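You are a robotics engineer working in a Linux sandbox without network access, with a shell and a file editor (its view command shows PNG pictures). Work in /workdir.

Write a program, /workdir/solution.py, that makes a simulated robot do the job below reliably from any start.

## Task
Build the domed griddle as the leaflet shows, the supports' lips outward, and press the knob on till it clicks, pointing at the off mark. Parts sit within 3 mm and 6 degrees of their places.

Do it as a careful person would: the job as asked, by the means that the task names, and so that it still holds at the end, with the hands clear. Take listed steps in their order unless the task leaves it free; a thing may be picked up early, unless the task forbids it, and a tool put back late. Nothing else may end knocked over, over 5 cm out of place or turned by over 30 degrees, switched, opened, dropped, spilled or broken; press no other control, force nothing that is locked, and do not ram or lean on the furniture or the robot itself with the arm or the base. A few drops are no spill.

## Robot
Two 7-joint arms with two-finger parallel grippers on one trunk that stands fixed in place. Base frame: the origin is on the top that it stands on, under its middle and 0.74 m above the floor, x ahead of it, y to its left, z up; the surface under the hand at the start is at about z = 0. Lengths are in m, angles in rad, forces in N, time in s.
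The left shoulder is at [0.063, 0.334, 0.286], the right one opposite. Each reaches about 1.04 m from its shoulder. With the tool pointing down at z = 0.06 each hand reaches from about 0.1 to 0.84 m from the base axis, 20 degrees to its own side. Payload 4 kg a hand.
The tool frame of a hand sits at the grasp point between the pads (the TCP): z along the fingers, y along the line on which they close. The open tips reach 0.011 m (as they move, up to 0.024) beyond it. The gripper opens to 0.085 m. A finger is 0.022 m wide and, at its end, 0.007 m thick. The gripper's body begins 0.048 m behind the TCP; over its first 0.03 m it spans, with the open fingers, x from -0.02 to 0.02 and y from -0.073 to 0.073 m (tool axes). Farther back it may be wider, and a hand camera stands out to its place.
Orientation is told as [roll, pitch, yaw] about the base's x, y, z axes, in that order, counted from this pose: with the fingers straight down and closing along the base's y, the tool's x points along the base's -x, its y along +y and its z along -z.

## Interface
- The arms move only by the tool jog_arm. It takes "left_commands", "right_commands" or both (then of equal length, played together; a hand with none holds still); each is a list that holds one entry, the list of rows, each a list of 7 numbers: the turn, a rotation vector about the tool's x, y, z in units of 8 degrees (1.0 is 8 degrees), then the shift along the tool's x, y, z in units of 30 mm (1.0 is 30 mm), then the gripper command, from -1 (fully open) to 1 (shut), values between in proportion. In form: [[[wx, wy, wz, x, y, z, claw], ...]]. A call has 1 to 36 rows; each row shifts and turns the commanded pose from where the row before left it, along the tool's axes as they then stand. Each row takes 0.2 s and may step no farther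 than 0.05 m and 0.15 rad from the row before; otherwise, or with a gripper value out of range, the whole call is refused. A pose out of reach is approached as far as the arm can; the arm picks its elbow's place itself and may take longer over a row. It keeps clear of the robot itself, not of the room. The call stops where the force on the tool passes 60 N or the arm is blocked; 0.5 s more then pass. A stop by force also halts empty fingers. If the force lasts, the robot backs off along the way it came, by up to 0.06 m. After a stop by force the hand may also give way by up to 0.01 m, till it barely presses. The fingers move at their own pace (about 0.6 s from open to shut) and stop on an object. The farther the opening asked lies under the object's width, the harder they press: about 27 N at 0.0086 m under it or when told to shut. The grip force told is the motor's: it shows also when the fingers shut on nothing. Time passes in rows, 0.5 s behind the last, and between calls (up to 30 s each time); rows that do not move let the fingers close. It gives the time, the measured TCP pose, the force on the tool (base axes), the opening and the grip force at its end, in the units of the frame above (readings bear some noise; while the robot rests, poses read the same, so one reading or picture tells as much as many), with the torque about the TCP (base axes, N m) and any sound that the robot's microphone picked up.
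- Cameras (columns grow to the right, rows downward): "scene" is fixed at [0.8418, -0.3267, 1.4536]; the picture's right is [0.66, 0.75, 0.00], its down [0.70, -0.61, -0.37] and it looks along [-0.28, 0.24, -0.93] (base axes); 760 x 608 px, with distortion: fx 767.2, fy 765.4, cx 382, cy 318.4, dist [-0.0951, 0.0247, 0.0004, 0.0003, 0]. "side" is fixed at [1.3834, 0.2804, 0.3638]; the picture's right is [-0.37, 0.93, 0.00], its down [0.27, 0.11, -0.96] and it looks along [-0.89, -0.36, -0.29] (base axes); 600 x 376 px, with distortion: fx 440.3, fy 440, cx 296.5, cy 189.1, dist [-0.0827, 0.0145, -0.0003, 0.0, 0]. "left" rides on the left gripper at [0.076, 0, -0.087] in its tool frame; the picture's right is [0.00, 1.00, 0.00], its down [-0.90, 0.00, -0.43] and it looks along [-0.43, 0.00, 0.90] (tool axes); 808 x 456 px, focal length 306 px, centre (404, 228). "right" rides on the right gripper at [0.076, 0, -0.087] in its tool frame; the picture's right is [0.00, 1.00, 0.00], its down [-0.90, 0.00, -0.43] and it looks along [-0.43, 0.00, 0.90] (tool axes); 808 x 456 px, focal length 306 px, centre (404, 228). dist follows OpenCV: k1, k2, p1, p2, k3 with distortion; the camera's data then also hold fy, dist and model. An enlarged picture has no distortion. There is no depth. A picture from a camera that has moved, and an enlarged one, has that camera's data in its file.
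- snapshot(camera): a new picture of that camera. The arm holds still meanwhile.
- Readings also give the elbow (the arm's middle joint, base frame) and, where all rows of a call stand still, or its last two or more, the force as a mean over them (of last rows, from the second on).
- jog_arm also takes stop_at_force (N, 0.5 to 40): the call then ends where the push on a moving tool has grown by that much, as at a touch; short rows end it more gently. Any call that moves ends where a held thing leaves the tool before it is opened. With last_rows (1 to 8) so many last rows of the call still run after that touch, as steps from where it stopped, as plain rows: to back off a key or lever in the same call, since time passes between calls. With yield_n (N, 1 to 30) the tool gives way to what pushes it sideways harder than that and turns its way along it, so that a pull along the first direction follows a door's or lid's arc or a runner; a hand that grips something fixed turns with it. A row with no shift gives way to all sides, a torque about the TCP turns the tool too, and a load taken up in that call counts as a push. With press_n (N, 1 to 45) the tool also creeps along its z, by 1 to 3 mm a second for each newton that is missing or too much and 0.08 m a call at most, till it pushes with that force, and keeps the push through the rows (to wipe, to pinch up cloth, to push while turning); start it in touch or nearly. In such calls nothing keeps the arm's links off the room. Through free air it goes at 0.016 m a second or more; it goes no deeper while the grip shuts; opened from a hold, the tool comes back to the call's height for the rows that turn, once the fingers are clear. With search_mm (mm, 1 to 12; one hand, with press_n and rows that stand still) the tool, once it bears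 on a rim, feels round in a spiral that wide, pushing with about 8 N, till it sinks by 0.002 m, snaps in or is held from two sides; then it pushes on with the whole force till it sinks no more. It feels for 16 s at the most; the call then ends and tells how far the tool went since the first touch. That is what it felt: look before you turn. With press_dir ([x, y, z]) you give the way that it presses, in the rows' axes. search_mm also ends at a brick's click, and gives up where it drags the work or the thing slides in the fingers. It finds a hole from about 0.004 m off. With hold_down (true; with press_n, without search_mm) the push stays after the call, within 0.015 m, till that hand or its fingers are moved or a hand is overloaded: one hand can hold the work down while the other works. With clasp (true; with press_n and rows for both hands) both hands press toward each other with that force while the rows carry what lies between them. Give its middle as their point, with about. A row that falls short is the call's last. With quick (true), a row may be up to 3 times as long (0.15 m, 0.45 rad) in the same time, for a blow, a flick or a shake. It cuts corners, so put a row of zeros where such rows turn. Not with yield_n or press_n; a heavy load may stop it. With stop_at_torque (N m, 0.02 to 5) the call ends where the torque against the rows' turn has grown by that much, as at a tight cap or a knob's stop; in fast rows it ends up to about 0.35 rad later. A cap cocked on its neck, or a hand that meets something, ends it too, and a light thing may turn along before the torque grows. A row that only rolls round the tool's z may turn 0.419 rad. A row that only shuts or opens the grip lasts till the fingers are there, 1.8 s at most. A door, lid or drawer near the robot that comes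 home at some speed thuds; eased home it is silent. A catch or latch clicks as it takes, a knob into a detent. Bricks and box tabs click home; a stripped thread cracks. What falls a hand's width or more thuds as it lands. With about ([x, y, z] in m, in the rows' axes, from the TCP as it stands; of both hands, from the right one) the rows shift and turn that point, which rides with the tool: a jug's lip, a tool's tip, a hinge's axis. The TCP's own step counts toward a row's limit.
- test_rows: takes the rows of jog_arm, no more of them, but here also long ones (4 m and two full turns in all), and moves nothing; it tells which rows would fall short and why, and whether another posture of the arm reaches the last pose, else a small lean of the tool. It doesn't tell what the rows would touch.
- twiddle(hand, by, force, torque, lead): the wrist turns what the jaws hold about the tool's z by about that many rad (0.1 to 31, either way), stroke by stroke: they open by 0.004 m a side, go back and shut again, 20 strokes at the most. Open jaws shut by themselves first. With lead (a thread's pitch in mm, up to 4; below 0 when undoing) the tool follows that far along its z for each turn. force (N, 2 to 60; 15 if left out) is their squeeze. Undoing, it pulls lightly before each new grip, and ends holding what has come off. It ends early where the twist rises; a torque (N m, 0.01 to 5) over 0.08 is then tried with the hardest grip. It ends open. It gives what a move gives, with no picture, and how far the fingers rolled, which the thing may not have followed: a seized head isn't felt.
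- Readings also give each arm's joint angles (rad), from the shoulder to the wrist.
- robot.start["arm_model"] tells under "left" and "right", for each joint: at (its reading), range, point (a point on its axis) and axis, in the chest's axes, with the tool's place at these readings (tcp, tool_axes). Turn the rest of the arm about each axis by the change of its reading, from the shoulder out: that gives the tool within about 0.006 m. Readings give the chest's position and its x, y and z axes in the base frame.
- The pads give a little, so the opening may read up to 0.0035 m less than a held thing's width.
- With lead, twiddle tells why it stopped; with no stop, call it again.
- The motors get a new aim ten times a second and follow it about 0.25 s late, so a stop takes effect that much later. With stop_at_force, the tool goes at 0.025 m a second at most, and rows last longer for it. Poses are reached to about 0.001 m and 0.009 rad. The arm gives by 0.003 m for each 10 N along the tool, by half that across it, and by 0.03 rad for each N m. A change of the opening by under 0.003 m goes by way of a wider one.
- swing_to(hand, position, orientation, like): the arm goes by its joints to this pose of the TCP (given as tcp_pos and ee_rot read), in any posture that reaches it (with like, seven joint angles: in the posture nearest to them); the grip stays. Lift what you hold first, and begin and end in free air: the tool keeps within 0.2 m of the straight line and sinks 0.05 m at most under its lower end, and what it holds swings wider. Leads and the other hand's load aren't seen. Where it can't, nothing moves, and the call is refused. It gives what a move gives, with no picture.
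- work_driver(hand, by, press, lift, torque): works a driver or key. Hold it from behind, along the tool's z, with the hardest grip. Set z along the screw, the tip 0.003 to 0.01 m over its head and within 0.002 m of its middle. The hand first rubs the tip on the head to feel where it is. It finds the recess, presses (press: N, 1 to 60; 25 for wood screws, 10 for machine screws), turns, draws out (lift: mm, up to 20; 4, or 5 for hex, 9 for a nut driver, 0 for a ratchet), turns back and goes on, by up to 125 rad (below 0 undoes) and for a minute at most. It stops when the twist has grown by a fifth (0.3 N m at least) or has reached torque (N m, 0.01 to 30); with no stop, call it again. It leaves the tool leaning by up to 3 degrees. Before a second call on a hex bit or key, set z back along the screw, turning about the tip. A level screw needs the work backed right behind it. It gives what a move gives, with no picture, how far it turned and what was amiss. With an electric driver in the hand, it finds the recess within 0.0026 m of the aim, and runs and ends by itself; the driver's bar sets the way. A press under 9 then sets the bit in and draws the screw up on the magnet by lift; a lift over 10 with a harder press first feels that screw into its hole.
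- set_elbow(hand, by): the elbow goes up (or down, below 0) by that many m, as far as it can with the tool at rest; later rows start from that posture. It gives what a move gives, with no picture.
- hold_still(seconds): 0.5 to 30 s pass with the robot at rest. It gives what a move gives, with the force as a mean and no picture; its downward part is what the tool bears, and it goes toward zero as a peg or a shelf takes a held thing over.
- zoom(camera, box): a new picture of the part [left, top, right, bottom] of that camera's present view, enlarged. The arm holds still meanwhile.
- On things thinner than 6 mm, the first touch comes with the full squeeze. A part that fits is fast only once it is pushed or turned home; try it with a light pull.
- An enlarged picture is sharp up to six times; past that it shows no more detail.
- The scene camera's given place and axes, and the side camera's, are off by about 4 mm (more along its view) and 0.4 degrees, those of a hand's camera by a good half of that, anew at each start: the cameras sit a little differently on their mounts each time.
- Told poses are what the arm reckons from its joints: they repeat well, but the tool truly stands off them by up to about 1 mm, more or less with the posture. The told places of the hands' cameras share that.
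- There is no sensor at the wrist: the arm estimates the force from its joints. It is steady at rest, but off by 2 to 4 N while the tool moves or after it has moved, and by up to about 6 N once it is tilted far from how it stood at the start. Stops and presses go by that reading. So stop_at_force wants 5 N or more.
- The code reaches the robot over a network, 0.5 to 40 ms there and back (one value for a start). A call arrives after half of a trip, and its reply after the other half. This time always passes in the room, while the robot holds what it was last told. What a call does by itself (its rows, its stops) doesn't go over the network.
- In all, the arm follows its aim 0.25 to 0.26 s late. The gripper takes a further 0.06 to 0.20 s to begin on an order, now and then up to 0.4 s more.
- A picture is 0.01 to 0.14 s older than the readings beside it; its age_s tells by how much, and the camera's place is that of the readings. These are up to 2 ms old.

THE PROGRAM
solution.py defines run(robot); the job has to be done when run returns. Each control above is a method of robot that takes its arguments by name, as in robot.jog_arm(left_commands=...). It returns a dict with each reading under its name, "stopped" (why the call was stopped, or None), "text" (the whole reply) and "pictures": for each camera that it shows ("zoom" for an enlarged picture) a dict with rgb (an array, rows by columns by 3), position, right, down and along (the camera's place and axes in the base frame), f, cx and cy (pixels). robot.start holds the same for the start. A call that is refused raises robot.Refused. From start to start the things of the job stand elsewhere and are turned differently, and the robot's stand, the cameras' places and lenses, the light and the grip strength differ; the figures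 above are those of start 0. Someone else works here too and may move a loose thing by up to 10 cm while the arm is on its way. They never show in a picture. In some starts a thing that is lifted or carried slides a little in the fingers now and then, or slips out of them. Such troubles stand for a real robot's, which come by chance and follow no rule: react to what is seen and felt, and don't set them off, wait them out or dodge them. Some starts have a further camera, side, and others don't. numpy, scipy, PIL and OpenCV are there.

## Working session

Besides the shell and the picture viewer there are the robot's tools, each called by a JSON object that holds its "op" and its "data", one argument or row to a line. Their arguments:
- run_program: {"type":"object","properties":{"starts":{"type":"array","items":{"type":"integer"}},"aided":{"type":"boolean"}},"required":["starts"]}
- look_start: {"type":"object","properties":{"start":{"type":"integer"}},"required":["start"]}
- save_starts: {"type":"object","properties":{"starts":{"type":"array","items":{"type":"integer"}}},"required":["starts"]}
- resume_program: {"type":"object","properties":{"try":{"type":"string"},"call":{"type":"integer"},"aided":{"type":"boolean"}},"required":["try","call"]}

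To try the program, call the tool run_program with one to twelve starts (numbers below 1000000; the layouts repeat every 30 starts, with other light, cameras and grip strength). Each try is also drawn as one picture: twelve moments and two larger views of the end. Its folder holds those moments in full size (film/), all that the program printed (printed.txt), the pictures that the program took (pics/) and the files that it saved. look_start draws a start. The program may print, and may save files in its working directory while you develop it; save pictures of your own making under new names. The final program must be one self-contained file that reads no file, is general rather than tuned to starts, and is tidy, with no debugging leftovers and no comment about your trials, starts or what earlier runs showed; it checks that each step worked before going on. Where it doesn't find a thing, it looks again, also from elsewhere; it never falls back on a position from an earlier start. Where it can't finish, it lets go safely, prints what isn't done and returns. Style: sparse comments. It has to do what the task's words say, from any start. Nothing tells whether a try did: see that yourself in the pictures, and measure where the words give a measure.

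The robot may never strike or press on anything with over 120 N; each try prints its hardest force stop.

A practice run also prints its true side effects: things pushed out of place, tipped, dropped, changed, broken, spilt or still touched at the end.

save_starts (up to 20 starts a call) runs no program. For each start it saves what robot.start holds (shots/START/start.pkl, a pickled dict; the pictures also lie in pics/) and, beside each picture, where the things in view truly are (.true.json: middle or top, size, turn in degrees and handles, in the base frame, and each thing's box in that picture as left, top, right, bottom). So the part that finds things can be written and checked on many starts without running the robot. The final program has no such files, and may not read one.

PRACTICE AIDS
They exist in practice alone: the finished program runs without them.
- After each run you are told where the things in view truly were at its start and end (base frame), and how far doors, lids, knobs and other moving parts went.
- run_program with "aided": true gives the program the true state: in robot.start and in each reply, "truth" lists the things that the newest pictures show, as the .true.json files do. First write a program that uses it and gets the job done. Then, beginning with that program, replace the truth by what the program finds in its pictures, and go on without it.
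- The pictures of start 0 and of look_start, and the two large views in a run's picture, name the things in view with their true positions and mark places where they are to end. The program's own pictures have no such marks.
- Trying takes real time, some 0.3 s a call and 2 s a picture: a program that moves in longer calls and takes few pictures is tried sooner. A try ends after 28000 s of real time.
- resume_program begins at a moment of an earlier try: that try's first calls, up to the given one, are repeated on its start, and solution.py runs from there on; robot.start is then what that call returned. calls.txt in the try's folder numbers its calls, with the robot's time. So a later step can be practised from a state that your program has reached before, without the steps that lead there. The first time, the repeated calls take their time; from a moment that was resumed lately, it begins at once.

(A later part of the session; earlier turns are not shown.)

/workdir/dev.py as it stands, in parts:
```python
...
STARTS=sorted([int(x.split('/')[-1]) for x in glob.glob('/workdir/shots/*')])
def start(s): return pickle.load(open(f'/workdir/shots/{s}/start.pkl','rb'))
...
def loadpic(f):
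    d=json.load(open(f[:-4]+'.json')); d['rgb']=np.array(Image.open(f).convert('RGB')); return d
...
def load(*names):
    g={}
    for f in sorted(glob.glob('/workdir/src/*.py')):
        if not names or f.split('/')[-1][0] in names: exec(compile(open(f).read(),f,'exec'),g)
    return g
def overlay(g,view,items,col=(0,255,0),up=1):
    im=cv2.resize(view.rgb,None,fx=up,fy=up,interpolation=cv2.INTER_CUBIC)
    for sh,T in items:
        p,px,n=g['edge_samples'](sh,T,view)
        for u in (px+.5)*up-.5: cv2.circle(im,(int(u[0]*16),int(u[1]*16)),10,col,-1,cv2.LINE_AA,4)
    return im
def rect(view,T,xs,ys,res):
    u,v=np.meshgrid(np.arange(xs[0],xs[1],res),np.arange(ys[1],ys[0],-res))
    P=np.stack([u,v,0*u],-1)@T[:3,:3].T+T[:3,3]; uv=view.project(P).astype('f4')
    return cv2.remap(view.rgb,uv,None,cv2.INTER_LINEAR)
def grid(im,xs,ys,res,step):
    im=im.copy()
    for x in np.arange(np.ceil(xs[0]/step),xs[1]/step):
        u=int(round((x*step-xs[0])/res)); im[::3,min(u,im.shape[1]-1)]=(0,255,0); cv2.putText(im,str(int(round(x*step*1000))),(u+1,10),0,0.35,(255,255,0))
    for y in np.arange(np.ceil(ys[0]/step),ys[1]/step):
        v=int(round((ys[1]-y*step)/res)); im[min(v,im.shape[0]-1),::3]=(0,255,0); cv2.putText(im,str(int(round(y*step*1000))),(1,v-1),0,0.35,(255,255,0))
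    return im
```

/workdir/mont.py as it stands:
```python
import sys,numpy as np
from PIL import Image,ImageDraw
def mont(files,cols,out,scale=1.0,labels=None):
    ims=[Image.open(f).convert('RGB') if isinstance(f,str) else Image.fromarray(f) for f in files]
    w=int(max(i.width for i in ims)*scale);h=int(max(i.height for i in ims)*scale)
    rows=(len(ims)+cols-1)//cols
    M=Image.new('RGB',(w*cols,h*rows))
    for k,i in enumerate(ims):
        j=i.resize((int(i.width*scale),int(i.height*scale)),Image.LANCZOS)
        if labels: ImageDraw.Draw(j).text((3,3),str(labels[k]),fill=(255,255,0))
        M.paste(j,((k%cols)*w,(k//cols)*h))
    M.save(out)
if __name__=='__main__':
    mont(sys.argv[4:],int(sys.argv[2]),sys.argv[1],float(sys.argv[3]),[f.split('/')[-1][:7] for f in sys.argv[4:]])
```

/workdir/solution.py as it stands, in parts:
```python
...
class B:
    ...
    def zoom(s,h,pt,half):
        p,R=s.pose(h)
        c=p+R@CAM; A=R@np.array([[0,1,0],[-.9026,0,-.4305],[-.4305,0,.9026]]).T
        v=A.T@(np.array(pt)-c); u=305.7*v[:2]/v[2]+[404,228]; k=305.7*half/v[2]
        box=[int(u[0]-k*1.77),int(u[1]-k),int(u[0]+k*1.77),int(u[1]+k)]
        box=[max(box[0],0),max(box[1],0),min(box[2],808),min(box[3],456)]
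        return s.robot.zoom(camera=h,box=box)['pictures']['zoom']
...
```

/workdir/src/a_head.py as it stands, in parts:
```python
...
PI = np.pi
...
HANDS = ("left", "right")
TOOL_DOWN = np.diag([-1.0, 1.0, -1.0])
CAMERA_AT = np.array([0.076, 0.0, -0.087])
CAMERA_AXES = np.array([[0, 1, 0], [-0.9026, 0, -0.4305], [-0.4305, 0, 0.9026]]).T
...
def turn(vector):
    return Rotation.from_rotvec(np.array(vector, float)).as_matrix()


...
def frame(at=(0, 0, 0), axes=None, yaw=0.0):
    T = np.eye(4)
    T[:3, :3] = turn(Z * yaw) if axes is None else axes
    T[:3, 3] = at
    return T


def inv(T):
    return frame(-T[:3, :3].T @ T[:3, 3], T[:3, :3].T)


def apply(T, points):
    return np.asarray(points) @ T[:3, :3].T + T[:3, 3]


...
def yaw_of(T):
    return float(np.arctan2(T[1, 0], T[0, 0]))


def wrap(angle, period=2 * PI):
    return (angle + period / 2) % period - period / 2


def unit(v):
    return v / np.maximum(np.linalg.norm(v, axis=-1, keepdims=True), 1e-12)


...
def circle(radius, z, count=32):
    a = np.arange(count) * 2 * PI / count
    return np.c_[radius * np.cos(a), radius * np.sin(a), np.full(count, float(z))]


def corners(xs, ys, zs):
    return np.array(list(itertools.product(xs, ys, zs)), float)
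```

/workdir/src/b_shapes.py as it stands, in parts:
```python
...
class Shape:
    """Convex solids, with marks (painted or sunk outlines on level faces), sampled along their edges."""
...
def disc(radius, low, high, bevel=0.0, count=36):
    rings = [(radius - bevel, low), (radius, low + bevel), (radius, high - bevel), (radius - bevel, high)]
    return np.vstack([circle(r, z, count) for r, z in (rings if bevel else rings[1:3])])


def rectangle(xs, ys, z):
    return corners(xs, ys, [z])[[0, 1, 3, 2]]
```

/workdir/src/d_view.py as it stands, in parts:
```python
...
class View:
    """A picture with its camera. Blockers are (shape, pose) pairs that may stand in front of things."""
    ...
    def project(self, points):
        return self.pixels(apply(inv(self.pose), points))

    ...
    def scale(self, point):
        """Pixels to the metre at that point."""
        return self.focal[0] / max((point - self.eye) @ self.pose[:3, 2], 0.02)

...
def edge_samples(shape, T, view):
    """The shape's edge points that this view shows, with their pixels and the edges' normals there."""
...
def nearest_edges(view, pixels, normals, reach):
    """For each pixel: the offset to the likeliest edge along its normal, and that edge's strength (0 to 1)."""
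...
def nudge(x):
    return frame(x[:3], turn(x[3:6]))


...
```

View /workdir/v/a.png

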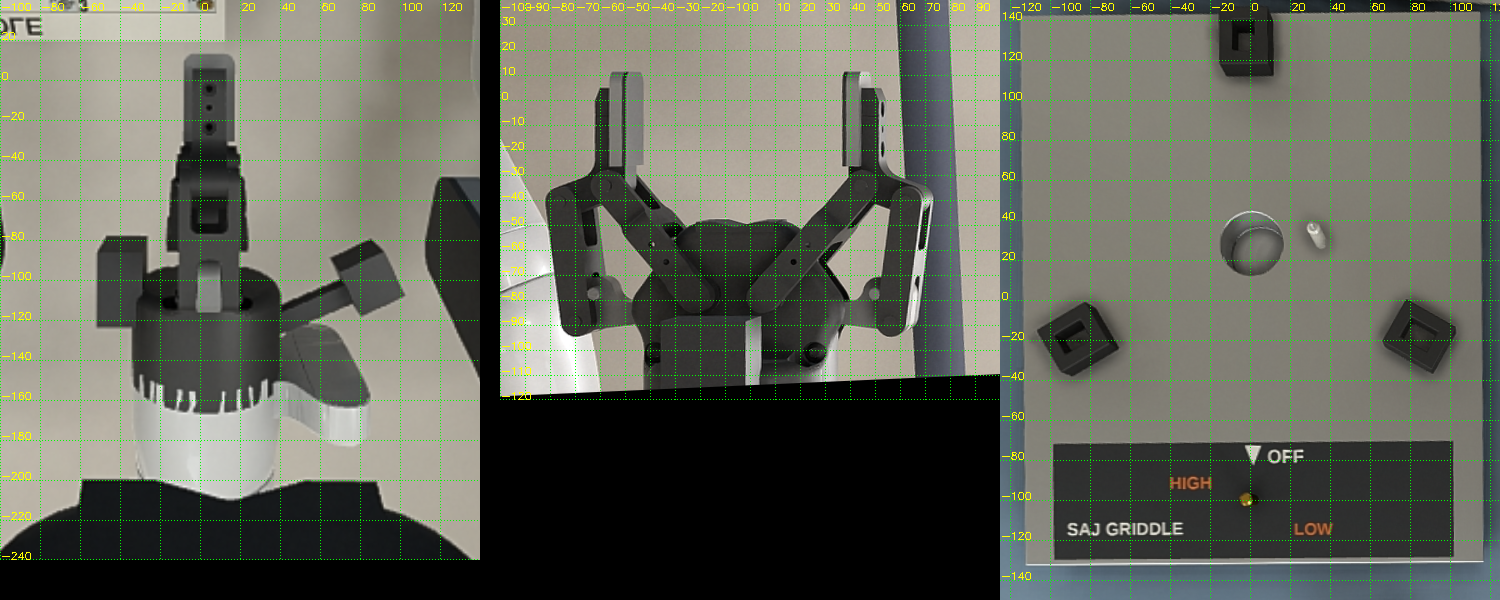

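```bash
cd /workdir; cat > src/f_arm.py <<'E'
# ---------------------------------------------------------------- arms


def spin(axis, angles):
    """Rotations about y (axis 1) or z (axis 2) for an array of angles."""
    R = np.zeros((*np.shape(angles), 3, 3))
    a, b = (2, 0) if axis == 1 else (0, 1)
    R[..., axis, axis] = 1
    R[..., a, a] = R[..., b, b] = np.cos(angles)
    R[..., b, a] = np.sin(angles)
    R[..., a, b] = -R[..., b, a]
    return R


class Arm:
    """Kinematics of one arm; joint angles come as rows of seven."""

    AXES = (2, 1, 2, 1, 2, 1, 2)
    FLANGE = np.diag([-1.0, -1.0, 1.0])

    def __init__(self, model, chest):
        T, points, signs = frame(chest), [], []
        for point, axis, at in zip(np.array(model["point"]), np.array(model["axis"]), model["at"]):
            points.append(apply(T, point))
            signs.append(np.sign((T[:3, :3] @ axis).sum()))
            R = turn(-at * unit(axis))
            T = T @ frame(point - R @ point, R)
        points = np.array(points + [apply(T, model["tcp"])])
        self.sign, self.foot, self.steps = np.array(signs), points[0], np.diff(points, axis=0)
        self.low, self.high = np.array(model["range"]).T
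        self.shoulder = np.r_[points[0, :2], points[1, 2]]
        self.upper, self.fore, self.hand = np.diff(points[[1, 3, 5, 7], 2])

    def chain(self, q):
        """The joints' places and axes, and the tool's pose."""
        angles = np.atleast_2d(q) * self.sign
        R, p, places, axes = np.eye(3), np.tile(self.foot, (len(angles), 1)), [], []
        for i, axis in enumerate(self.AXES):
            R = R @ spin(axis, angles[:, i])
            places.append(p)
            axes.append(R[:, :, axis] * self.sign[i])
            p = p + R @ self.steps[i]
        T = np.tile(np.eye(4), (len(angles), 1, 1))
        T[:, :3, :3], T[:, :3, 3] = R @ self.FLANGE, p
        return np.stack(places, 1), np.stack(axes, 1), T

    def tool(self, q):
        return self.chain(q)[2][0]

    def slack(self, q):
        return np.minimum(q - self.low, self.high - q).min(-1)

    def solve(self, q, T, rounds=5):
        """The postures nearest to q that bring the tool to the poses T, and whether they do."""
        for left in range(rounds, -1, -1):
            places, axes, now = self.chain(q)
            twist = Rotation.from_matrix(T[:, :3, :3] @ now[:, :3, :3].transpose(0, 2, 1)).as_rotvec()
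            miss = np.c_[T[:, :3, 3] - now[:, :3, 3], 0.3 * twist]
            if left:
                J = np.concatenate([np.cross(axes, now[:, None, :3, 3] - places), 0.3 * axes], 2)
                gain = np.linalg.solve(J.transpose(0, 2, 1) @ J + 1e-4 * np.eye(6), miss[..., None])
                q = q + (J @ gain)[..., 0].clip(-0.4, 0.4)
        return q, (np.linalg.norm(miss, axis=1) < 0.0005) & (self.slack(q) > 0.05)

    def postures(self, T, swivels=(0, 0.35, -0.35, 0.75, -0.75, 1.15, -1.15)):
        """Elbow-up postures for the poses T; returns them with the index of the pose that each reaches."""
        index, swivel, flip = np.array(list(itertools.product(range(len(T)), swivels, (0, 1)))).T
        index = index.astype(int)
        reach = T[index, :3, 3] - self.hand * T[index, :3, 2] - self.shoulder
        span, ahead = np.linalg.norm(reach, axis=1), unit(reach)
        bend = np.arccos(((span**2 - self.upper**2 - self.fore**2) / (2 * self.upper * self.fore)).clip(-1, 1))
        lift = np.arctan2(self.fore * np.sin(bend), self.upper + self.fore * np.cos(bend))[:, None]
        up = unit(Z - ahead[:, 2:] * ahead)
        out = np.cos(swivel)[:, None] * up + np.sin(swivel)[:, None] * np.cross(ahead, up)
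        upper = np.cos(lift) * ahead + np.sin(lift) * out
        back = (upper[:, :2] * ahead[:, :2]).sum(1) < 0
        a1 = np.arctan2(upper[:, 1], upper[:, 0]) + PI * back
        a2 = np.arccos(upper[:, 2]) * np.where(back, -1, 1)
        R = spin(2, a1) @ spin(1, a2)
        fore = ((reach - self.upper * upper)[:, None] @ R)[:, 0]
        a3 = np.arctan2(fore[:, 1], fore[:, 0])
        M = (R @ spin(2, a3) @ spin(1, bend)).transpose(0, 2, 1) @ T[index, :3, :3] @ self.FLANGE
        a5 = np.arctan2(M[:, 1, 2], M[:, 0, 2]) + PI * flip
        a6 = np.arccos(M[:, 2, 2].clip(-1, 1)) * (1 - 2 * flip)
        a7 = np.arctan2(M[:, 2, 1], -M[:, 2, 0]) + PI * flip
        q = wrap(np.c_[a1, a2, a3, bend, a5, a6, a7]) * self.sign
        keep = (self.slack(q) > 0) & (np.abs(q[:, 4]) < 2.0)
        if not keep.any():
            return q[keep], index[keep]
        q, reached = self.solve(q[keep], T[index[keep]], 4)
        return q[reached], index[keep][reached]

    def strain(self, q):
        """How awkward a posture is: twisted links, joints near their ends, a stretched elbow."""
        cramped = (0.35 - np.minimum(q - self.low, self.high - q)).clip(0).sum(-1)
        return 0.25 * q[..., 2] ** 2 + 0.15 * q[..., 4] ** 2 + 3 * cramped + 2 * (0.6 - q[..., 3]).clip(0)

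    def balls(self, places):
        """Centres and radii of balls that cover the links from the shoulder to the wrist."""
        runs = ((1, 3, 7, 0.058), (3, 5, 6, 0.055), (5, 6, 3, 0.048))
        centres = [places[:, a] + (places[:, b] - places[:, a]) * k / n for a, b, n, _ in runs for k in range(n)]
        return np.stack(centres, 1), np.array([r for _, _, n, r in runs for _ in range(n)])


E
cat > e1.py <<'E'
def run(robot):
    np.set_printoptions(precision=3,suppress=True,linewidth=170)
    import time
    arms={h:Arm(robot.start['arm_model'][h],robot.start['chest position']) for h in HANDS}
    r=robot.start
    def swing(h,q):
        nonlocal r
        T=arms[h].tool(q); q0=np.array(r[h+'_joint angles']); t=r['clock']; w=time.time()
        try: r=robot.swing_to(hand=h,position=list(T[:3,3]),orientation=list(Rotation.from_matrix(T[:3,:3]@TOOL_DOWN).as_euler('xyz')),like=list(q))
        except robot.Refused as e: print('REFUSED',e); return
        q1=np.array(r[h+'_joint angles'])
        print('dq',q-q0,'t %.1f real %.1f'%(r['clock']-t,time.time()-w),'qerr',q1-q,'fk',1e3*(arms[h].tool(q1)[:3,3]-r[h+'_tcp_pos']),'pos',1e3*(T[:3,3]-r[h+'_tcp_pos']))
    def pose(h,p,yaw,pitch=0):
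        T=frame(p,turn(Z*yaw)@turn(Y*pitch)@TOOL_DOWN); q,_=arms[h].postures(T[None]); return q[arms[h].strain(q).argmin()]
    h='left'
    swing(h,pose(h,[.45,.03,.34],0))
    swing(h,pose(h,[.45,.03,.25],0))
    swing(h,pose(h,[.45,.03,.25],1.5))
    swing(h,pose(h,[.45,.03,.25],4.5))
    swing(h,pose(h,[.45,.33,.25],4.5))
    swing(h,pose(h,[.25,.0,.15],1.5))
    swing(h,pose(h,[.5,.0,.15],1.5,0.6))
    swing(h,pose(h,[.5,.3,.3],1.5,0))
    h='right'
    swing(h,pose(h,[.35,-.2,.35],1.5))
    swing(h,np.array([0.5,0,0,1.2,0,0.5,0]))
    robot.snapshot(camera='side')
    h='left'
    swing(h,pose(h,[.4,.2,.45],1.5))
    w=time.time(); robot.hold_still(seconds=10); print('hold',time.time()-w)
    w=time.time(); robot.snapshot(camera='left'); print('snap',time.time()-w)
    w=time.time(); robot.zoom(camera='left',box=[100,100,300,300]); print('zoom',time.time()-w)
    w=time.time(); robot.snapshot(camera='scene'); print('scene',time.time()-w)
E
cat src/a_head.py src/f_arm.py e1.py > solution.py
```

```text
(no output)
```

{"op": "run_program", "data": {
  "starts": [0,30],
  "aided": true
}}

```text
start 0: the program ran to its end; ended at 57 s after 16 calls; force stops 0; side effects: none; picture: runs/007_start0/film.png
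truly, at the start (base frame, m): griddle base middle [0.495, -0.087, 0.034], turned -179.0 degrees; burner body middle [0.414, 0.129, 0.016], turned 19.0 degrees; flame ring middle [0.224, -0.322, 0.011], turned -129.0 degrees; burner cap middle [0.201, 0.029, 0.009], turned -97.0 degrees; dome support middle [0.269, -0.119, 0.007], turned -137.0 degrees; dome support middle [0.158, -0.147, 0.026], turned -177.0 degrees; dome support middle [0.048, -0.101, 0.026], turned 45.0 degrees; griddle dome middle [0.791, -0.035, 0.028], turned 54.0 degrees; control knob middle [0.285, -0.079, 0.011], turned -63.0 degrees; leaflet middle [0.542, -0.357, 0.133], turned 177.0 degrees
truly, at the end (base frame, m): griddle base middle [0.495, -0.087, 0.034], turned -179.0 degrees; burner body middle [0.414, 0.129, 0.016], turned 19.0 degrees; flame ring middle [0.224, -0.322, 0.011], turned -129.0 degrees; burner cap middle [0.201, 0.029, 0.009], turned -97.0 degrees; dome support middle [0.269, -0.119, 0.007], turned -137.0 degrees; dome support middle [0.158, -0.147, 0.026], turned -177.0 degrees; dome support middle [0.048, -0.101, 0.026], turned 45.0 degrees; griddle dome middle [0.791, -0.035, 0.028], turned 54.0 degrees; control knob middle [0.285, -0.079, 0.011], turned -63.0 degrees
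dq [ 0.049 -0.022  0.073  0.11  -0.033 -0.087  0.016] t 1.0 real 1.2 qerr [-0.028  0.003 -0.049 -0.003  0.021 -0.    -0.018] fk [ 0.071 -0.253 -0.492] pos [-0.   0.5 -0.2]
dq [ 0.028  0.039  0.049  0.228 -0.021 -0.267  0.018] t 1.5 real 1.5 qerr [ 0.    -0.001 -0.     0.     0.     0.     0.   ] fk [-0.084 -0.175  0.541] pos [-0.  -0.1  0.2]
dq [ 0.     0.001  0.     0.    -0.    -0.    -1.5  ] t 5.1 real 4.8 qerr [-0.005  0.001 -0.007 -0.001  0.002  0.002 -0.001] fk [-0.187 -0.143  0.201] pos [ 0.2 -0.2  0.5]
dq [ 0.005 -0.001  0.007  0.001 -0.002 -0.002 -2.999] t 9.2 real 9.6 qerr [ 0.021 -0.003  0.031  0.006 -0.016 -0.005  0.013] fk [-0.649 -0.187 -0.076] pos [0.4 0.3 0.5]
dq [-0.677 -0.223 -0.03   0.336  0.016 -0.111  0.643] t 2.6 real 3.8 qerr [ 0.022 -0.003  0.034  0.002 -0.012 -0.003  0.015] fk [0.304 0.471 0.426] pos [-0.  -0.9 -0.1]
dq [ 1.026  0.125 -0.035  0.203  0.012 -0.324  1.937] t 6.3 real 6.2 qerr [-0.003  0.    -0.009 -0.002  0.009  0.001 -0.014] fk [-0.307 -1.021  0.055] pos [-0.1 -0.3 -0.3]
dq [-1.051  0.341 -0.528 -0.279 -0.384 -0.149  0.959] t 3.4 real 4.4 qerr [-0.008  0.007 -0.018 -0.002  0.021 -0.003 -0.015] fk [-0.277 -0.75  -0.208] pos [-0.   0.1  0.4]
dq [ 0.082 -0.395  0.556 -0.197  0.354  0.677  0.05 ] t 2.7 real 2.7 qerr [-0.02  -0.    -0.024 -0.     0.003  0.002 -0.003] fk [-0.372 -0.11  -0.546] pos [ 0.3 -0.3 -0.8]
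dq [ 2.108  0.511  0.897 -0.142  0.382 -0.198  0.243] t 6.0 real 7.4 qerr [-0.267  0.011 -0.276 -0.01   0.007  0.004 -0.009] fk [-0.449  0.182 -0.429] pos [-0.  -0.2 -0.2]
dq [ 0.348 -0.028  0.274 -0.495 -0.007 -0.924  2.068] t 6.6 real 7.6 qerr [-0.318  0.01  -0.326 -0.013  0.024  0.006 -0.017] fk [-0.425 -0.291  0.41 ] pos [-0.067 -0.347  0.094]
dq [ 0.315 -0.198  0.024 -0.222 -0.003  0.419 -0.293] t 2.0 real 2.0 qerr [-0.051 -0.001 -0.06   0.     0.005 -0.001 -0.006] fk [-0.339 -0.227  0.422] pos [ 0.5 -0.3 -0.1]
hold 8.886303901672363
snap 2.1636083126068115
zoom 1.311002254486084
scene 2.065976858139038

start 30: the program ran to its end; ended at 58 s after 16 calls; force stops 0; side effects: none; picture: runs/007_start30/film.png
truly, at the start (base frame, m): griddle base middle [0.495, -0.087, 0.034], turned -179.0 degrees; burner body middle [0.414, 0.129, 0.016], turned 19.0 degrees; flame ring middle [0.224, -0.322, 0.011], turned -129.0 degrees; burner cap middle [0.201, 0.029, 0.009], turned -97.0 degrees; dome support middle [0.269, -0.119, 0.007], turned -137.0 degrees; dome support middle [0.158, -0.147, 0.026], turned -177.0 degrees; dome support middle [0.048, -0.101, 0.026], turned 45.0 degrees; griddle dome middle [0.791, -0.035, 0.028], turned 54.0 degrees; control knob middle [0.285, -0.079, 0.011], turned -63.0 degrees; leaflet middle [0.542, -0.357, 0.133], turned 177.0 degrees
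truly, at the end (base frame, m): griddle base middle [0.495, -0.087, 0.034], turned -179.0 degrees; burner body middle [0.414, 0.129, 0.016], turned 19.0 degrees; flame ring middle [0.224, -0.322, 0.011], turned -129.0 degrees; burner cap middle [0.201, 0.029, 0.009], turned -97.0 degrees; dome support middle [0.269, -0.119, 0.007], turned -137.0 degrees; dome support middle [0.158, -0.147, 0.026], turned -177.0 degrees; dome support middle [0.048, -0.101, 0.026], turned 45.0 degrees; griddle dome middle [0.791, -0.035, 0.028], turned 54.0 degrees; control knob middle [0.285, -0.079, 0.011], turned -63.0 degrees
dq [ 0.141 -0.3    0.258  0.348 -0.173 -0.065  0.05 ] t 1.8 real 1.9 qerr [-0.029  0.001 -0.047  0.001  0.021 -0.002 -0.017] fk [0.593 0.281 0.07 ] pos [ 0.2 -0.1  0.4]
dq [ 0.029  0.041  0.047  0.225 -0.021 -0.265  0.017] t 1.5 real 1.5 qerr [ 0.     0.001  0.002  0.     0.    -0.     0.001] fk [ 0.503  0.592 -0.23 ] pos [0.2 0.1 0.5]
dq [-0.001 -0.002 -0.002  0.    -0.     0.    -1.5  ] t 5.0 real 4.8 qerr [-0.018  0.004 -0.026 -0.003  0.01   0.003 -0.005] fk [ 0.13   0.434 -0.605] pos [ 0.1  0.3 -0. ]
dq [ 0.019 -0.004  0.026  0.003 -0.01  -0.003 -2.996] t 9.3 real 9.8 qerr [ 0.018 -0.002  0.028  0.002 -0.012 -0.004  0.014] fk [ 0.225 -0.485  0.848] pos [-0.5  0.   0.3]
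dq [-0.674 -0.223 -0.027  0.34   0.012 -0.112  0.643] t 2.6 real 3.8 qerr [ 0.03  -0.003  0.041  0.006 -0.012 -0.006  0.015] fk [-0.117  0.322 -0.384] pos [ 0.1 -0.4  0.3]
dq [ 1.018  0.125 -0.042  0.199  0.012 -0.321  1.936] t 6.3 real 6.2 qerr [-0.002  0.002 -0.003 -0.002  0.003  0.001 -0.004] fk [ 0.31  -0.255  0.065] pos [ 0.2 -0.   0.6]
dq [-1.052  0.339 -0.535 -0.279 -0.378 -0.149  0.949] t 3.4 real 4.3 qerr [-0.002  0.003 -0.007 -0.007  0.017  0.01  -0.014] fk [-1.113 -0.467  0.197] pos [-0.2 -0.1 -0.2]
dq [ 0.076 -0.391  0.546 -0.191  0.358  0.664  0.05 ] t 2.7 real 2.8 qerr [-0.008 -0.002 -0.011  0.001  0.005 -0.001 -0.004] fk [-0.072  0.417 -0.517] pos [ 0.2 -0.1 -0.9]
dq [ 2.112  0.519  0.876 -0.161  0.379 -0.188  0.212] t 6.0 real 7.1 qerr [-0.234  0.012 -0.241 -0.01   0.007  0.003 -0.011] fk [-0.071 -0.092 -0.243] pos [-0.5 -0.1  0.3]
dq [ 0.315 -0.028  0.239 -0.495 -0.007 -0.924  2.07 ] t 6.7 real 7.4 qerr [-0.298  0.009 -0.295 -0.004 -0.009 -0.006  0.01 ] fk [ 1.035 -0.474 -1.151] pos [-0.256  0.28  -0.254]
dq [ 0.305 -0.198  0.013 -0.225 -0.007  0.424 -0.293] t 1.9 real 1.9 qerr [-0.03  -0.001 -0.038  0.     0.007 -0.001 -0.004] fk [-0.442  0.076 -0.082] pos [-0.  -0.1 -0.5]
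hold 8.374924659729004
snap 2.6513004302978516
zoom 1.3583199977874756
scene 1.9484126567840576
```

```bash
cd /workdir; cat > t.py <<'E'
from dev import *
g=load('a','b','d');globals().update(g)
best=sorted(STARTS,key=lambda s:-abs(start(s)['pictures']['side']['along'][1]))
ims=[]
for s in best[:2]:
    v=View(start(s)['pictures']['side'])
    T=frame([0,0,0],np.array([[1,0,0],[0,0,1],[0,-1,0]]).T); xs,ys=(-.3,.3),(-.05,.75)
    ims.append(grid(rect(v,T,xs,ys,.0016),xs,ys,.0016,.05)); print(s,v.eye)
v=View(start(9)['pictures']['scene']); xs,ys=(-.3,.3),(-.05,1.15)
ims.append(grid(rect(v,T,xs,ys,.0024),xs,ys,.0024,.1))
v=View(start(2)['pictures']['scene']); xs,ys=(-.15,.15),(-.2,.2)
ims.append(grid(rect(v,frame([0,0,0.03]),xs,ys,.0008),xs,ys,.0008,.05))
mont(ims,4,'v/a.png')
# leaflet corners, rack
v=View(loadpic('runs/003_start0/pics/001_zoom.png'))
L=frame([0.542,-0.357,0],yaw=np.radians(177))
for u in [(107,59),(268,359),(113,327),(187,300)]:
    e=apply(inv(L),v.eye); d=apply(inv(L),v.eye+v.pose[:3,:3]@np.r_[(np.array(u)-v.centre)/v.focal,1])-e
    print(u,e+d*(-0.21-e[0])/d[0])
E
python3 t.py
```

```text
1 [0.4617 1.1456 0.4211]
6 [0.1383 1.0914 0.4274]
(107, 59) [-0.21        0.05649792  0.26484821]
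(268, 359) [-0.21       -0.09564561  0.00395718]
(113, 327) [-0.21        0.10182893  0.00051693]
(187, 300) [-0.21      -0.0039189  0.0460652]
```

View /workdir/v/a.png

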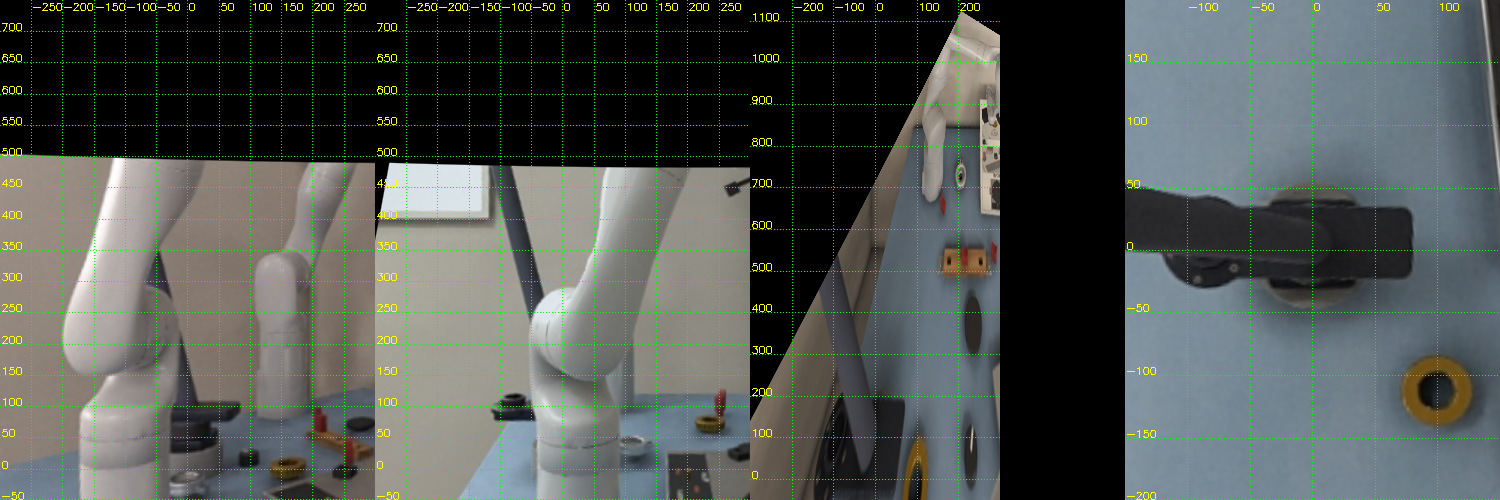

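```bash
cd /workdir; cat > e1.py <<'E'
def run(robot):
    arms={h:Arm(robot.start['arm_model'][h],robot.start['chest position']) for h in HANDS}
    r=robot.start; data=[]
    def swing(h,q):
        nonlocal r
        T=arms[h].tool(q)
        r=robot.swing_to(hand=h,position=list(T[:3,3]),orientation=list(Rotation.from_matrix(T[:3,:3]@TOOL_DOWN).as_euler('xyz')),like=list(q))
        if r['stopped']: print(r['stopped'])
    def pose(h,T):
        q,_=arms[h].postures(T[None]); return q[arms[h].strain(q).argmin()]
    def look(pt,yaw,pitch,dist):
        R=turn(Z*yaw)@turn(Y*pitch)@TOOL_DOWN
        return frame(np.array(pt)-R@(CAMERA_AT+CAMERA_AXES[:,2]*dist),R)
    def zoom(tag,pt,half):
        T=frame(r[h+'_tcp_pos'],Rotation.from_euler('xyz',r[h+'_ee_rot']).as_matrix()@TOOL_DOWN)@frame(CAMERA_AT,CAMERA_AXES)
        v=apply(inv(T),pt); u=305.7*v[:2]/v[2]+[404,228]; k=305.7*half/v[2]
        box=np.clip([u[0]-k*1.77,u[1]-k,u[0]+k*1.77,u[1]+k],0,[808,456,808,456])
        data.append((tag,robot.zoom(camera=h,box=[int(b) for b in box])['pictures']['zoom']))
    h='right'
    swing(h,pose(h,frame([.35,-.2,.4],turn(Z*1.5)@TOOL_DOWN)))
    swing(h,np.array([0.3,0,0,1.0,0,0.5,0]))
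    h='left'
    B=frame([0.495,-0.087,0.036],yaw=np.radians(-179))
    for yaw in (0.2,1.6,3.1,4.6):
        swing(h,pose(h,frame([0.495,-0.08,0.2],turn(Z*yaw)@TOOL_DOWN))); r=robot.hold_still(seconds=0.5)
        data.append(('base',robot.snapshot(camera=h)['pictures'][h]))
        zoom('base',apply(B,[0.015,0.025,0.01]),0.035)
        zoom('base',apply(B,[0,-0.1,0.01]),0.035)
        zoom('base',apply(B,[0.085,-0.025,0.01]),0.03)
        zoom('base',apply(B,[0,0.12,0.01]),0.03)
    for tag,pt,half,views in [('dome',[0.791,-0.035,0.03],0.14,[(5.5,-0.25,0.36),(0.3,-0.5,0.33)]),('body',[0.414,0.129,0.016],0.038,[(0.3,0,0.2),(2,-0.6,0.22),(3.5,-0.6,0.22)]),
        ('cap',[0.201,0.029,0.009],0.035,[(4.5,-0.6,0.22),(2,0,0.2)]),('knob',[0.285,-0.079,0.011],0.025,[(2,0,0.2),(4.5,-0.6,0.22)]),
        ('lying',[0.269,-0.119,0.007],0.035,[(4.5,0,0.2),(2.5,0,0.2),(.5,0,0.2)]),('stand',[0.158,-0.147,0.026],0.035,[(2,0,0.2),(4.5,-0.5,0.22)]),
        ('rack',[0.2,-0.205,0.01],0.1,[(4.5,0,0.22),(3,0,0.22)]),('ring',[0.224,-0.322,0.011],0.035,[(4.7,-0.7,0.22),(4.7,0,0.22)])]:
        for yaw,pitch,dist in views:
            try: q=pose(h,look(pt,yaw,pitch,dist))
            except ValueError: print('no',tag,yaw); continue
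            swing(h,q); r=robot.hold_still(seconds=0.5); zoom(tag,pt,half)
    import pickle; pickle.dump(data,open('geo.pkl','wb'))
E
cat src/a_head.py src/f_arm.py e1.py > solution.py
```

```text
(no output)
```

{"op": "run_program", "data": {
  "starts": [0],
  "aided": true
}}

```text
start 0: the program ran to its end; ended at 137 s after 81 calls; force stops 0; side effects: none; picture: runs/008_start0/film.png
truly, at the start (base frame, m): griddle base middle [0.495, -0.087, 0.034], turned -179.0 degrees; burner body middle [0.414, 0.129, 0.016], turned 19.0 degrees; flame ring middle [0.224, -0.322, 0.011], turned -129.0 degrees; burner cap middle [0.201, 0.029, 0.009], turned -97.0 degrees; dome support middle [0.269, -0.119, 0.007], turned -137.0 degrees; dome support middle [0.158, -0.147, 0.026], turned -177.0 degrees; dome support middle [0.048, -0.101, 0.026], turned 45.0 degrees; griddle dome middle [0.791, -0.035, 0.028], turned 54.0 degrees; control knob middle [0.285, -0.079, 0.011], turned -63.0 degrees; leaflet middle [0.542, -0.357, 0.133], turned 177.0 degrees
truly, at the end (base frame, m): griddle base middle [0.495, -0.087, 0.034], turned -179.0 degrees; burner body middle [0.414, 0.129, 0.016], turned 19.0 degrees; flame ring middle [0.224, -0.322, 0.011], turned -129.0 degrees; burner cap middle [0.201, 0.029, 0.009], turned -97.0 degrees; dome support middle [0.269, -0.119, 0.007], turned -137.0 degrees; dome support middle [0.158, -0.147, 0.026], turned -177.0 degrees; dome support middle [0.048, -0.101, 0.026], turned 45.0 degrees; griddle dome middle [0.791, -0.035, 0.028], turned 54.0 degrees; control knob middle [0.285, -0.079, 0.011], turned -63.0 degrees; leaflet middle [0.542, -0.357, 0.133], turned 177.0 degrees
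no cap 4.5
```

```bash
cd /workdir; d=$(ls -d runs/*|tail -1); ls $d; cp $d/geo.pkl . ; python3 -c "
from dev import *
D=pickle.load(open('geo.pkl','rb'))
mont([p['rgb'] for t,p in D[20:]],4,'v/a.png',0.55,[f'{i+20} {t}' for i,(t,p) in enumerate(D[20:])])"
```

```text
calls.txt
film
film.png
geo.pkl
pics
printed.txt
solution.py
```

View /workdir/v/a.png

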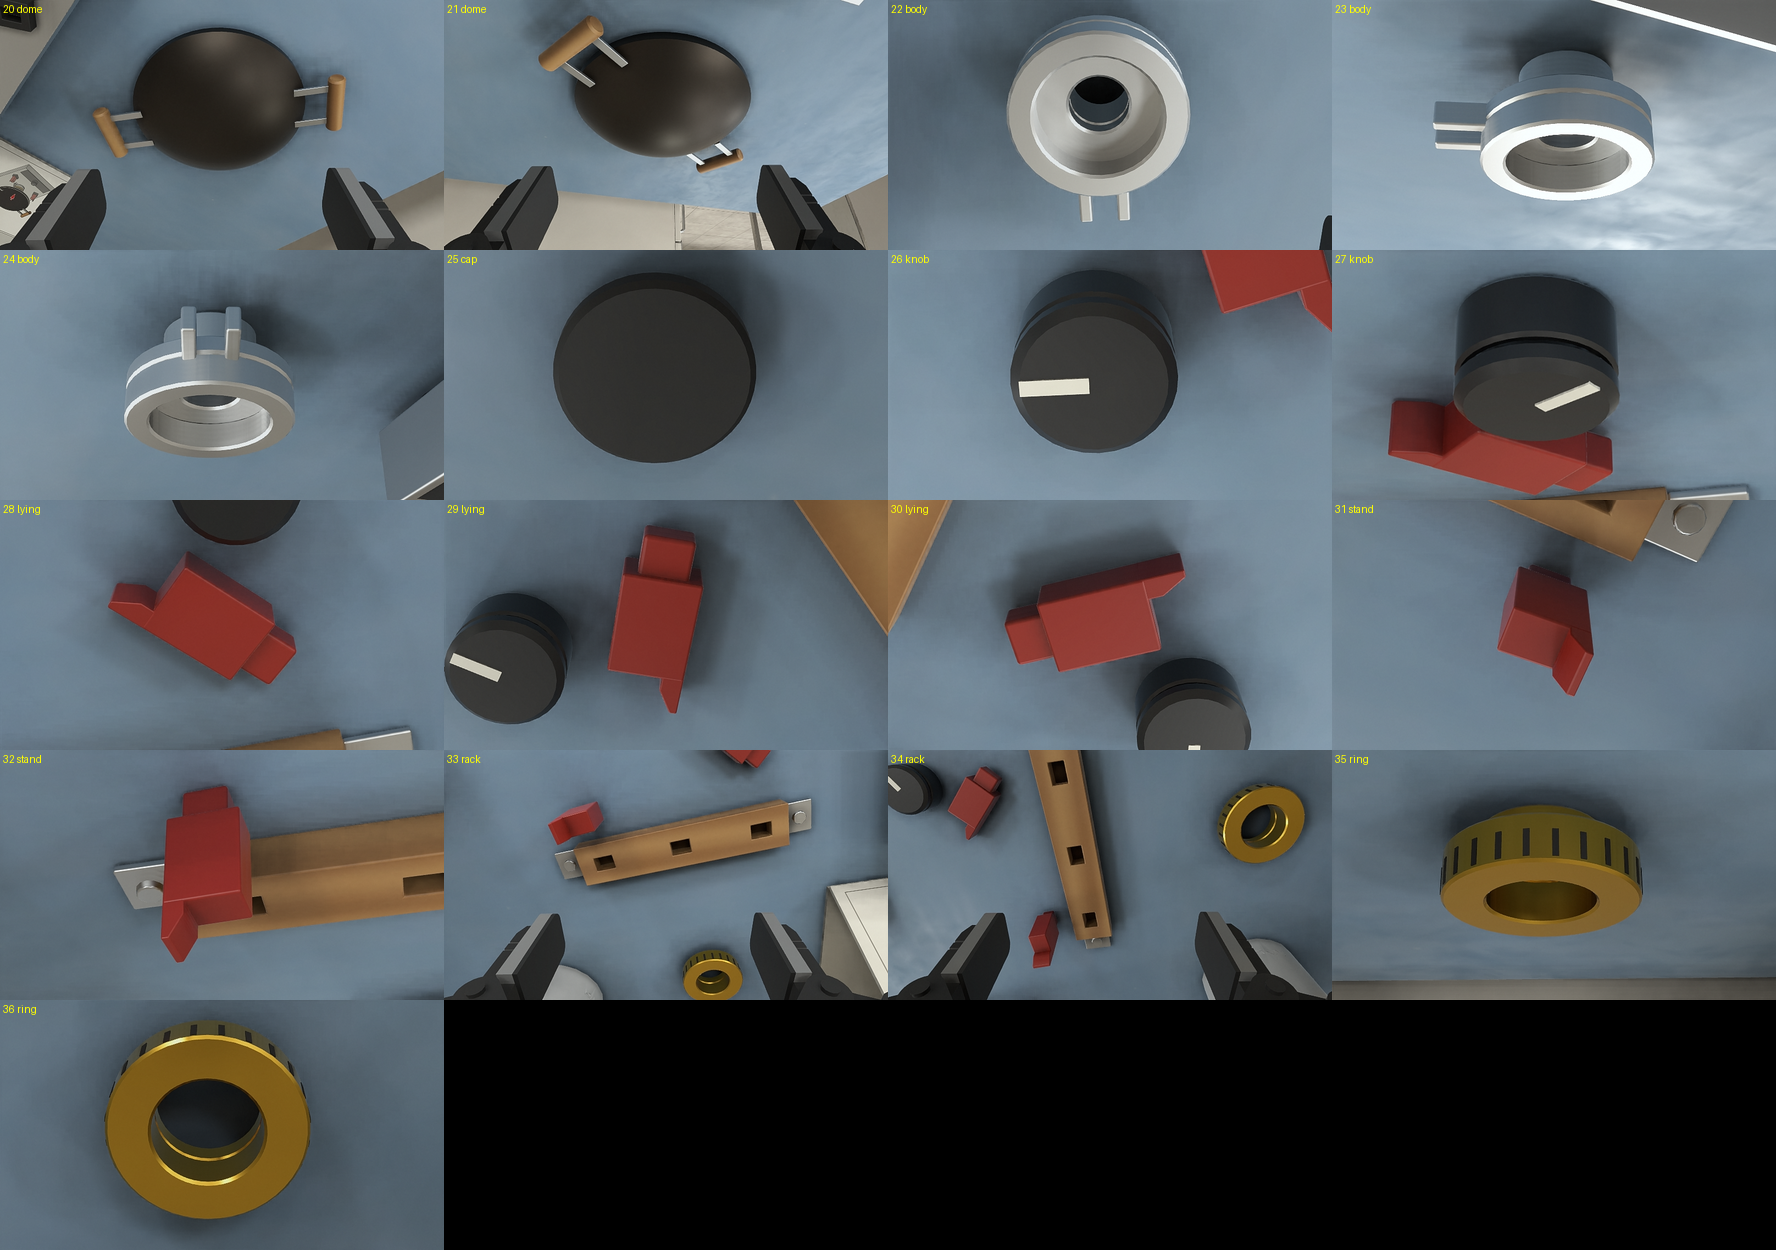

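```bash
cd /workdir; cat > geo.py <<'E'
from dev import *
from scipy.spatial import cKDTree
g=load('a','b','d');globals().update(g)
np.set_printoptions(precision=2,suppress=True,linewidth=170)
D=pickle.load(open('geo.pkl','rb'))
def shapefit(build,P,free,pics,T,spread,fix,fixspread,reaches=(0.004,.003,.002,.0015,.001,.0007,.0005,.0004,.0004),pv=0.0003):
    P=dict(P); n=len(free); mk=lambda P:build(**{k:v/1e3 for k,v in P.items()})
    V=[View(p,fix=fix) for p in pics]
    groups={}; gi=[groups.setdefault(tuple(np.round(v.eye,2)),len(groups)) for v in V]
    sp=np.r_[spread,fixspread,np.tile([pv]*3,len(groups)),[1.5]*n]; x=np.zeros(len(sp)); m=len(sp)-n
    def poses(x): return [v.pose@inv(nudge(x[6:12]))@inv(v.pose)@frame(x[12+3*k:15+3*k])@T@nudge(x[:6]) for v,k in zip(V,gi)]
    for it,reach in enumerate(reaches):
        Q={**P,**{k:P[k]+x[m+i] for i,k in enumerate(free)}}; sh=mk(Q)
        alts=[cKDTree(mk({**Q,k:Q[k]+0.01}).points) for k in free]
        J=[];r=[];w=[]
        for j,(v,Tv) in enumerate(zip(V,poses(x))):
            pts,px,nr=edge_samples(sh,Tv,v); sc=v.scale(apply(Tv,sh.middle)); wi=max(2,reach*sc)
            if not len(pts): continue
            off,st=nearest_edges(v,px,nr,wi)
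            f=lambda T_,p:((v.project(apply(T_,p))-px)*nr).sum(1)
            cols=[f(poses(x+d)[j],pts)*1e3 for d in np.diag(sp)[:m]*1e-3]
            for a in alts:
                d,i=a.query(pts); cols.append(f(Tv,a.data[i])*150*(d<1e-4)*(it>0))
            J.append(np.array(cols).T/wi); r.append(-off/wi); w.append(st)
        J=np.vstack(J);r=np.concatenate(r);w=np.concatenate(w);c=np.zeros(len(x))
        for soft in (.8,.5,.3,.3):
            W=J.T*(w/(1+((r+J@c)/soft)**2)**2)*2
            c=-np.linalg.solve(W@J+np.eye(len(x)),W@r+x/sp)
        x=x+c*sp
    Q={**P,**{k:round(P[k]+x[m+i],2) for i,k in enumerate(free)}}
    print({k:float(Q[k]) for k in free}); T2=T@nudge(x[:6]); print('pose',T2[:3,3]*1e3,np.degrees(yaw_of(T2)),'fix',x[6:9]*1e3,np.degrees(x[9:12]),'views',x[12:m]*1e3)
    return mk(Q),V,poses(x),fix@nudge(x[6:12])
def base(top,by,sy,sr,sx,sw,sh,hx,hw,hr,ix,ir,ih,tr,th,px,p0,p1,t0,t1,tw,W,L,low):
    S=[corners([-W,W],[-L,L],[low,top]),disc(ir,top,top+ih,count=16)+[ix,by,0],disc(tr,top,top+th,0.0009,16)+[0,sy,0]]
    M=[(circle(hr,top)+[0,by,0],Z),(rectangle([-px,px],[p0,p1],top+.0003),Z),(np.array([[0,t0,top+.0003],[tw,t1,top+.0003],[-tw,t1,top+.0003]]),Z)]
    for a in (90,210,330):
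        F=frame([0,by,top],yaw=np.radians(a))@frame([sr,0,0])
        S.append(apply(F,corners([-sx,sx],[-sw,sw],[0,sh]))); M.append((apply(F,rectangle([-hx,hx],[-hw,hw],sh)),Z))
    return Shape(S,M)
if __name__=='__main__':
    P=dict(top=36,by=24,sy=-104,sr=97,sx=15,sw=13,sh=12,hx=7.5,hw=5.5,hr=15.5,ix=34,ir=3,ih=25,tr=3,th=15,px=100,p0=-133,p1=-75,t0=-86.5,t1=-77,tw=4,W=115,L=137.5,low=8)
    T=frame([0.495,-0.087,0],yaw=np.radians(-179))
    pics=[p for t,p in D[:20]]
    sh,V,Ts,fix=shapefit(base,P,[k for k in P if k not in('W','L')],pics,T,[.0003,.0003,1e-5,1e-5,1e-5,.01],np.eye(4),[.002]*3+[.004]*3)
    np.save('fix.npy',fix)
    mont([overlay(g,V[i],[(sh,Ts[i])]) for i in (0,1,2,3,11,14)],3,'v/a.png',0.75)
E
python3 geo.py
```

```text
{'top': 35.96, 'by': 22.39, 'sy': -106.15, 'sr': 97.51, 'sx': 13.88, 'sw': 11.98, 'sh': 11.56, 'hx': 7.51, 'hw': 5.43, 'hr': 15.73, 'ix': 35.11, 'ir': 3.06, 'ih': 21.15, 'tr': 3.04, 'th': 14.81, 'px': 100.22, 'p0': -135.1, 'p1': -77.04, 't0': -88.89, 't1': -78.65, 'tw': 4.21, 'low': 8.0}
pose [495.09 -88.08  -0.  ] -178.63280275858432 fix [ 3.23 -0.23 -0.36] [-0.23  0.15  0.09] views [-0.06 -0.42 -0.03 -0.02 -0.14 -0.18  0.04 -0.15  0.08  0.12 -0.36  0.13]
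```

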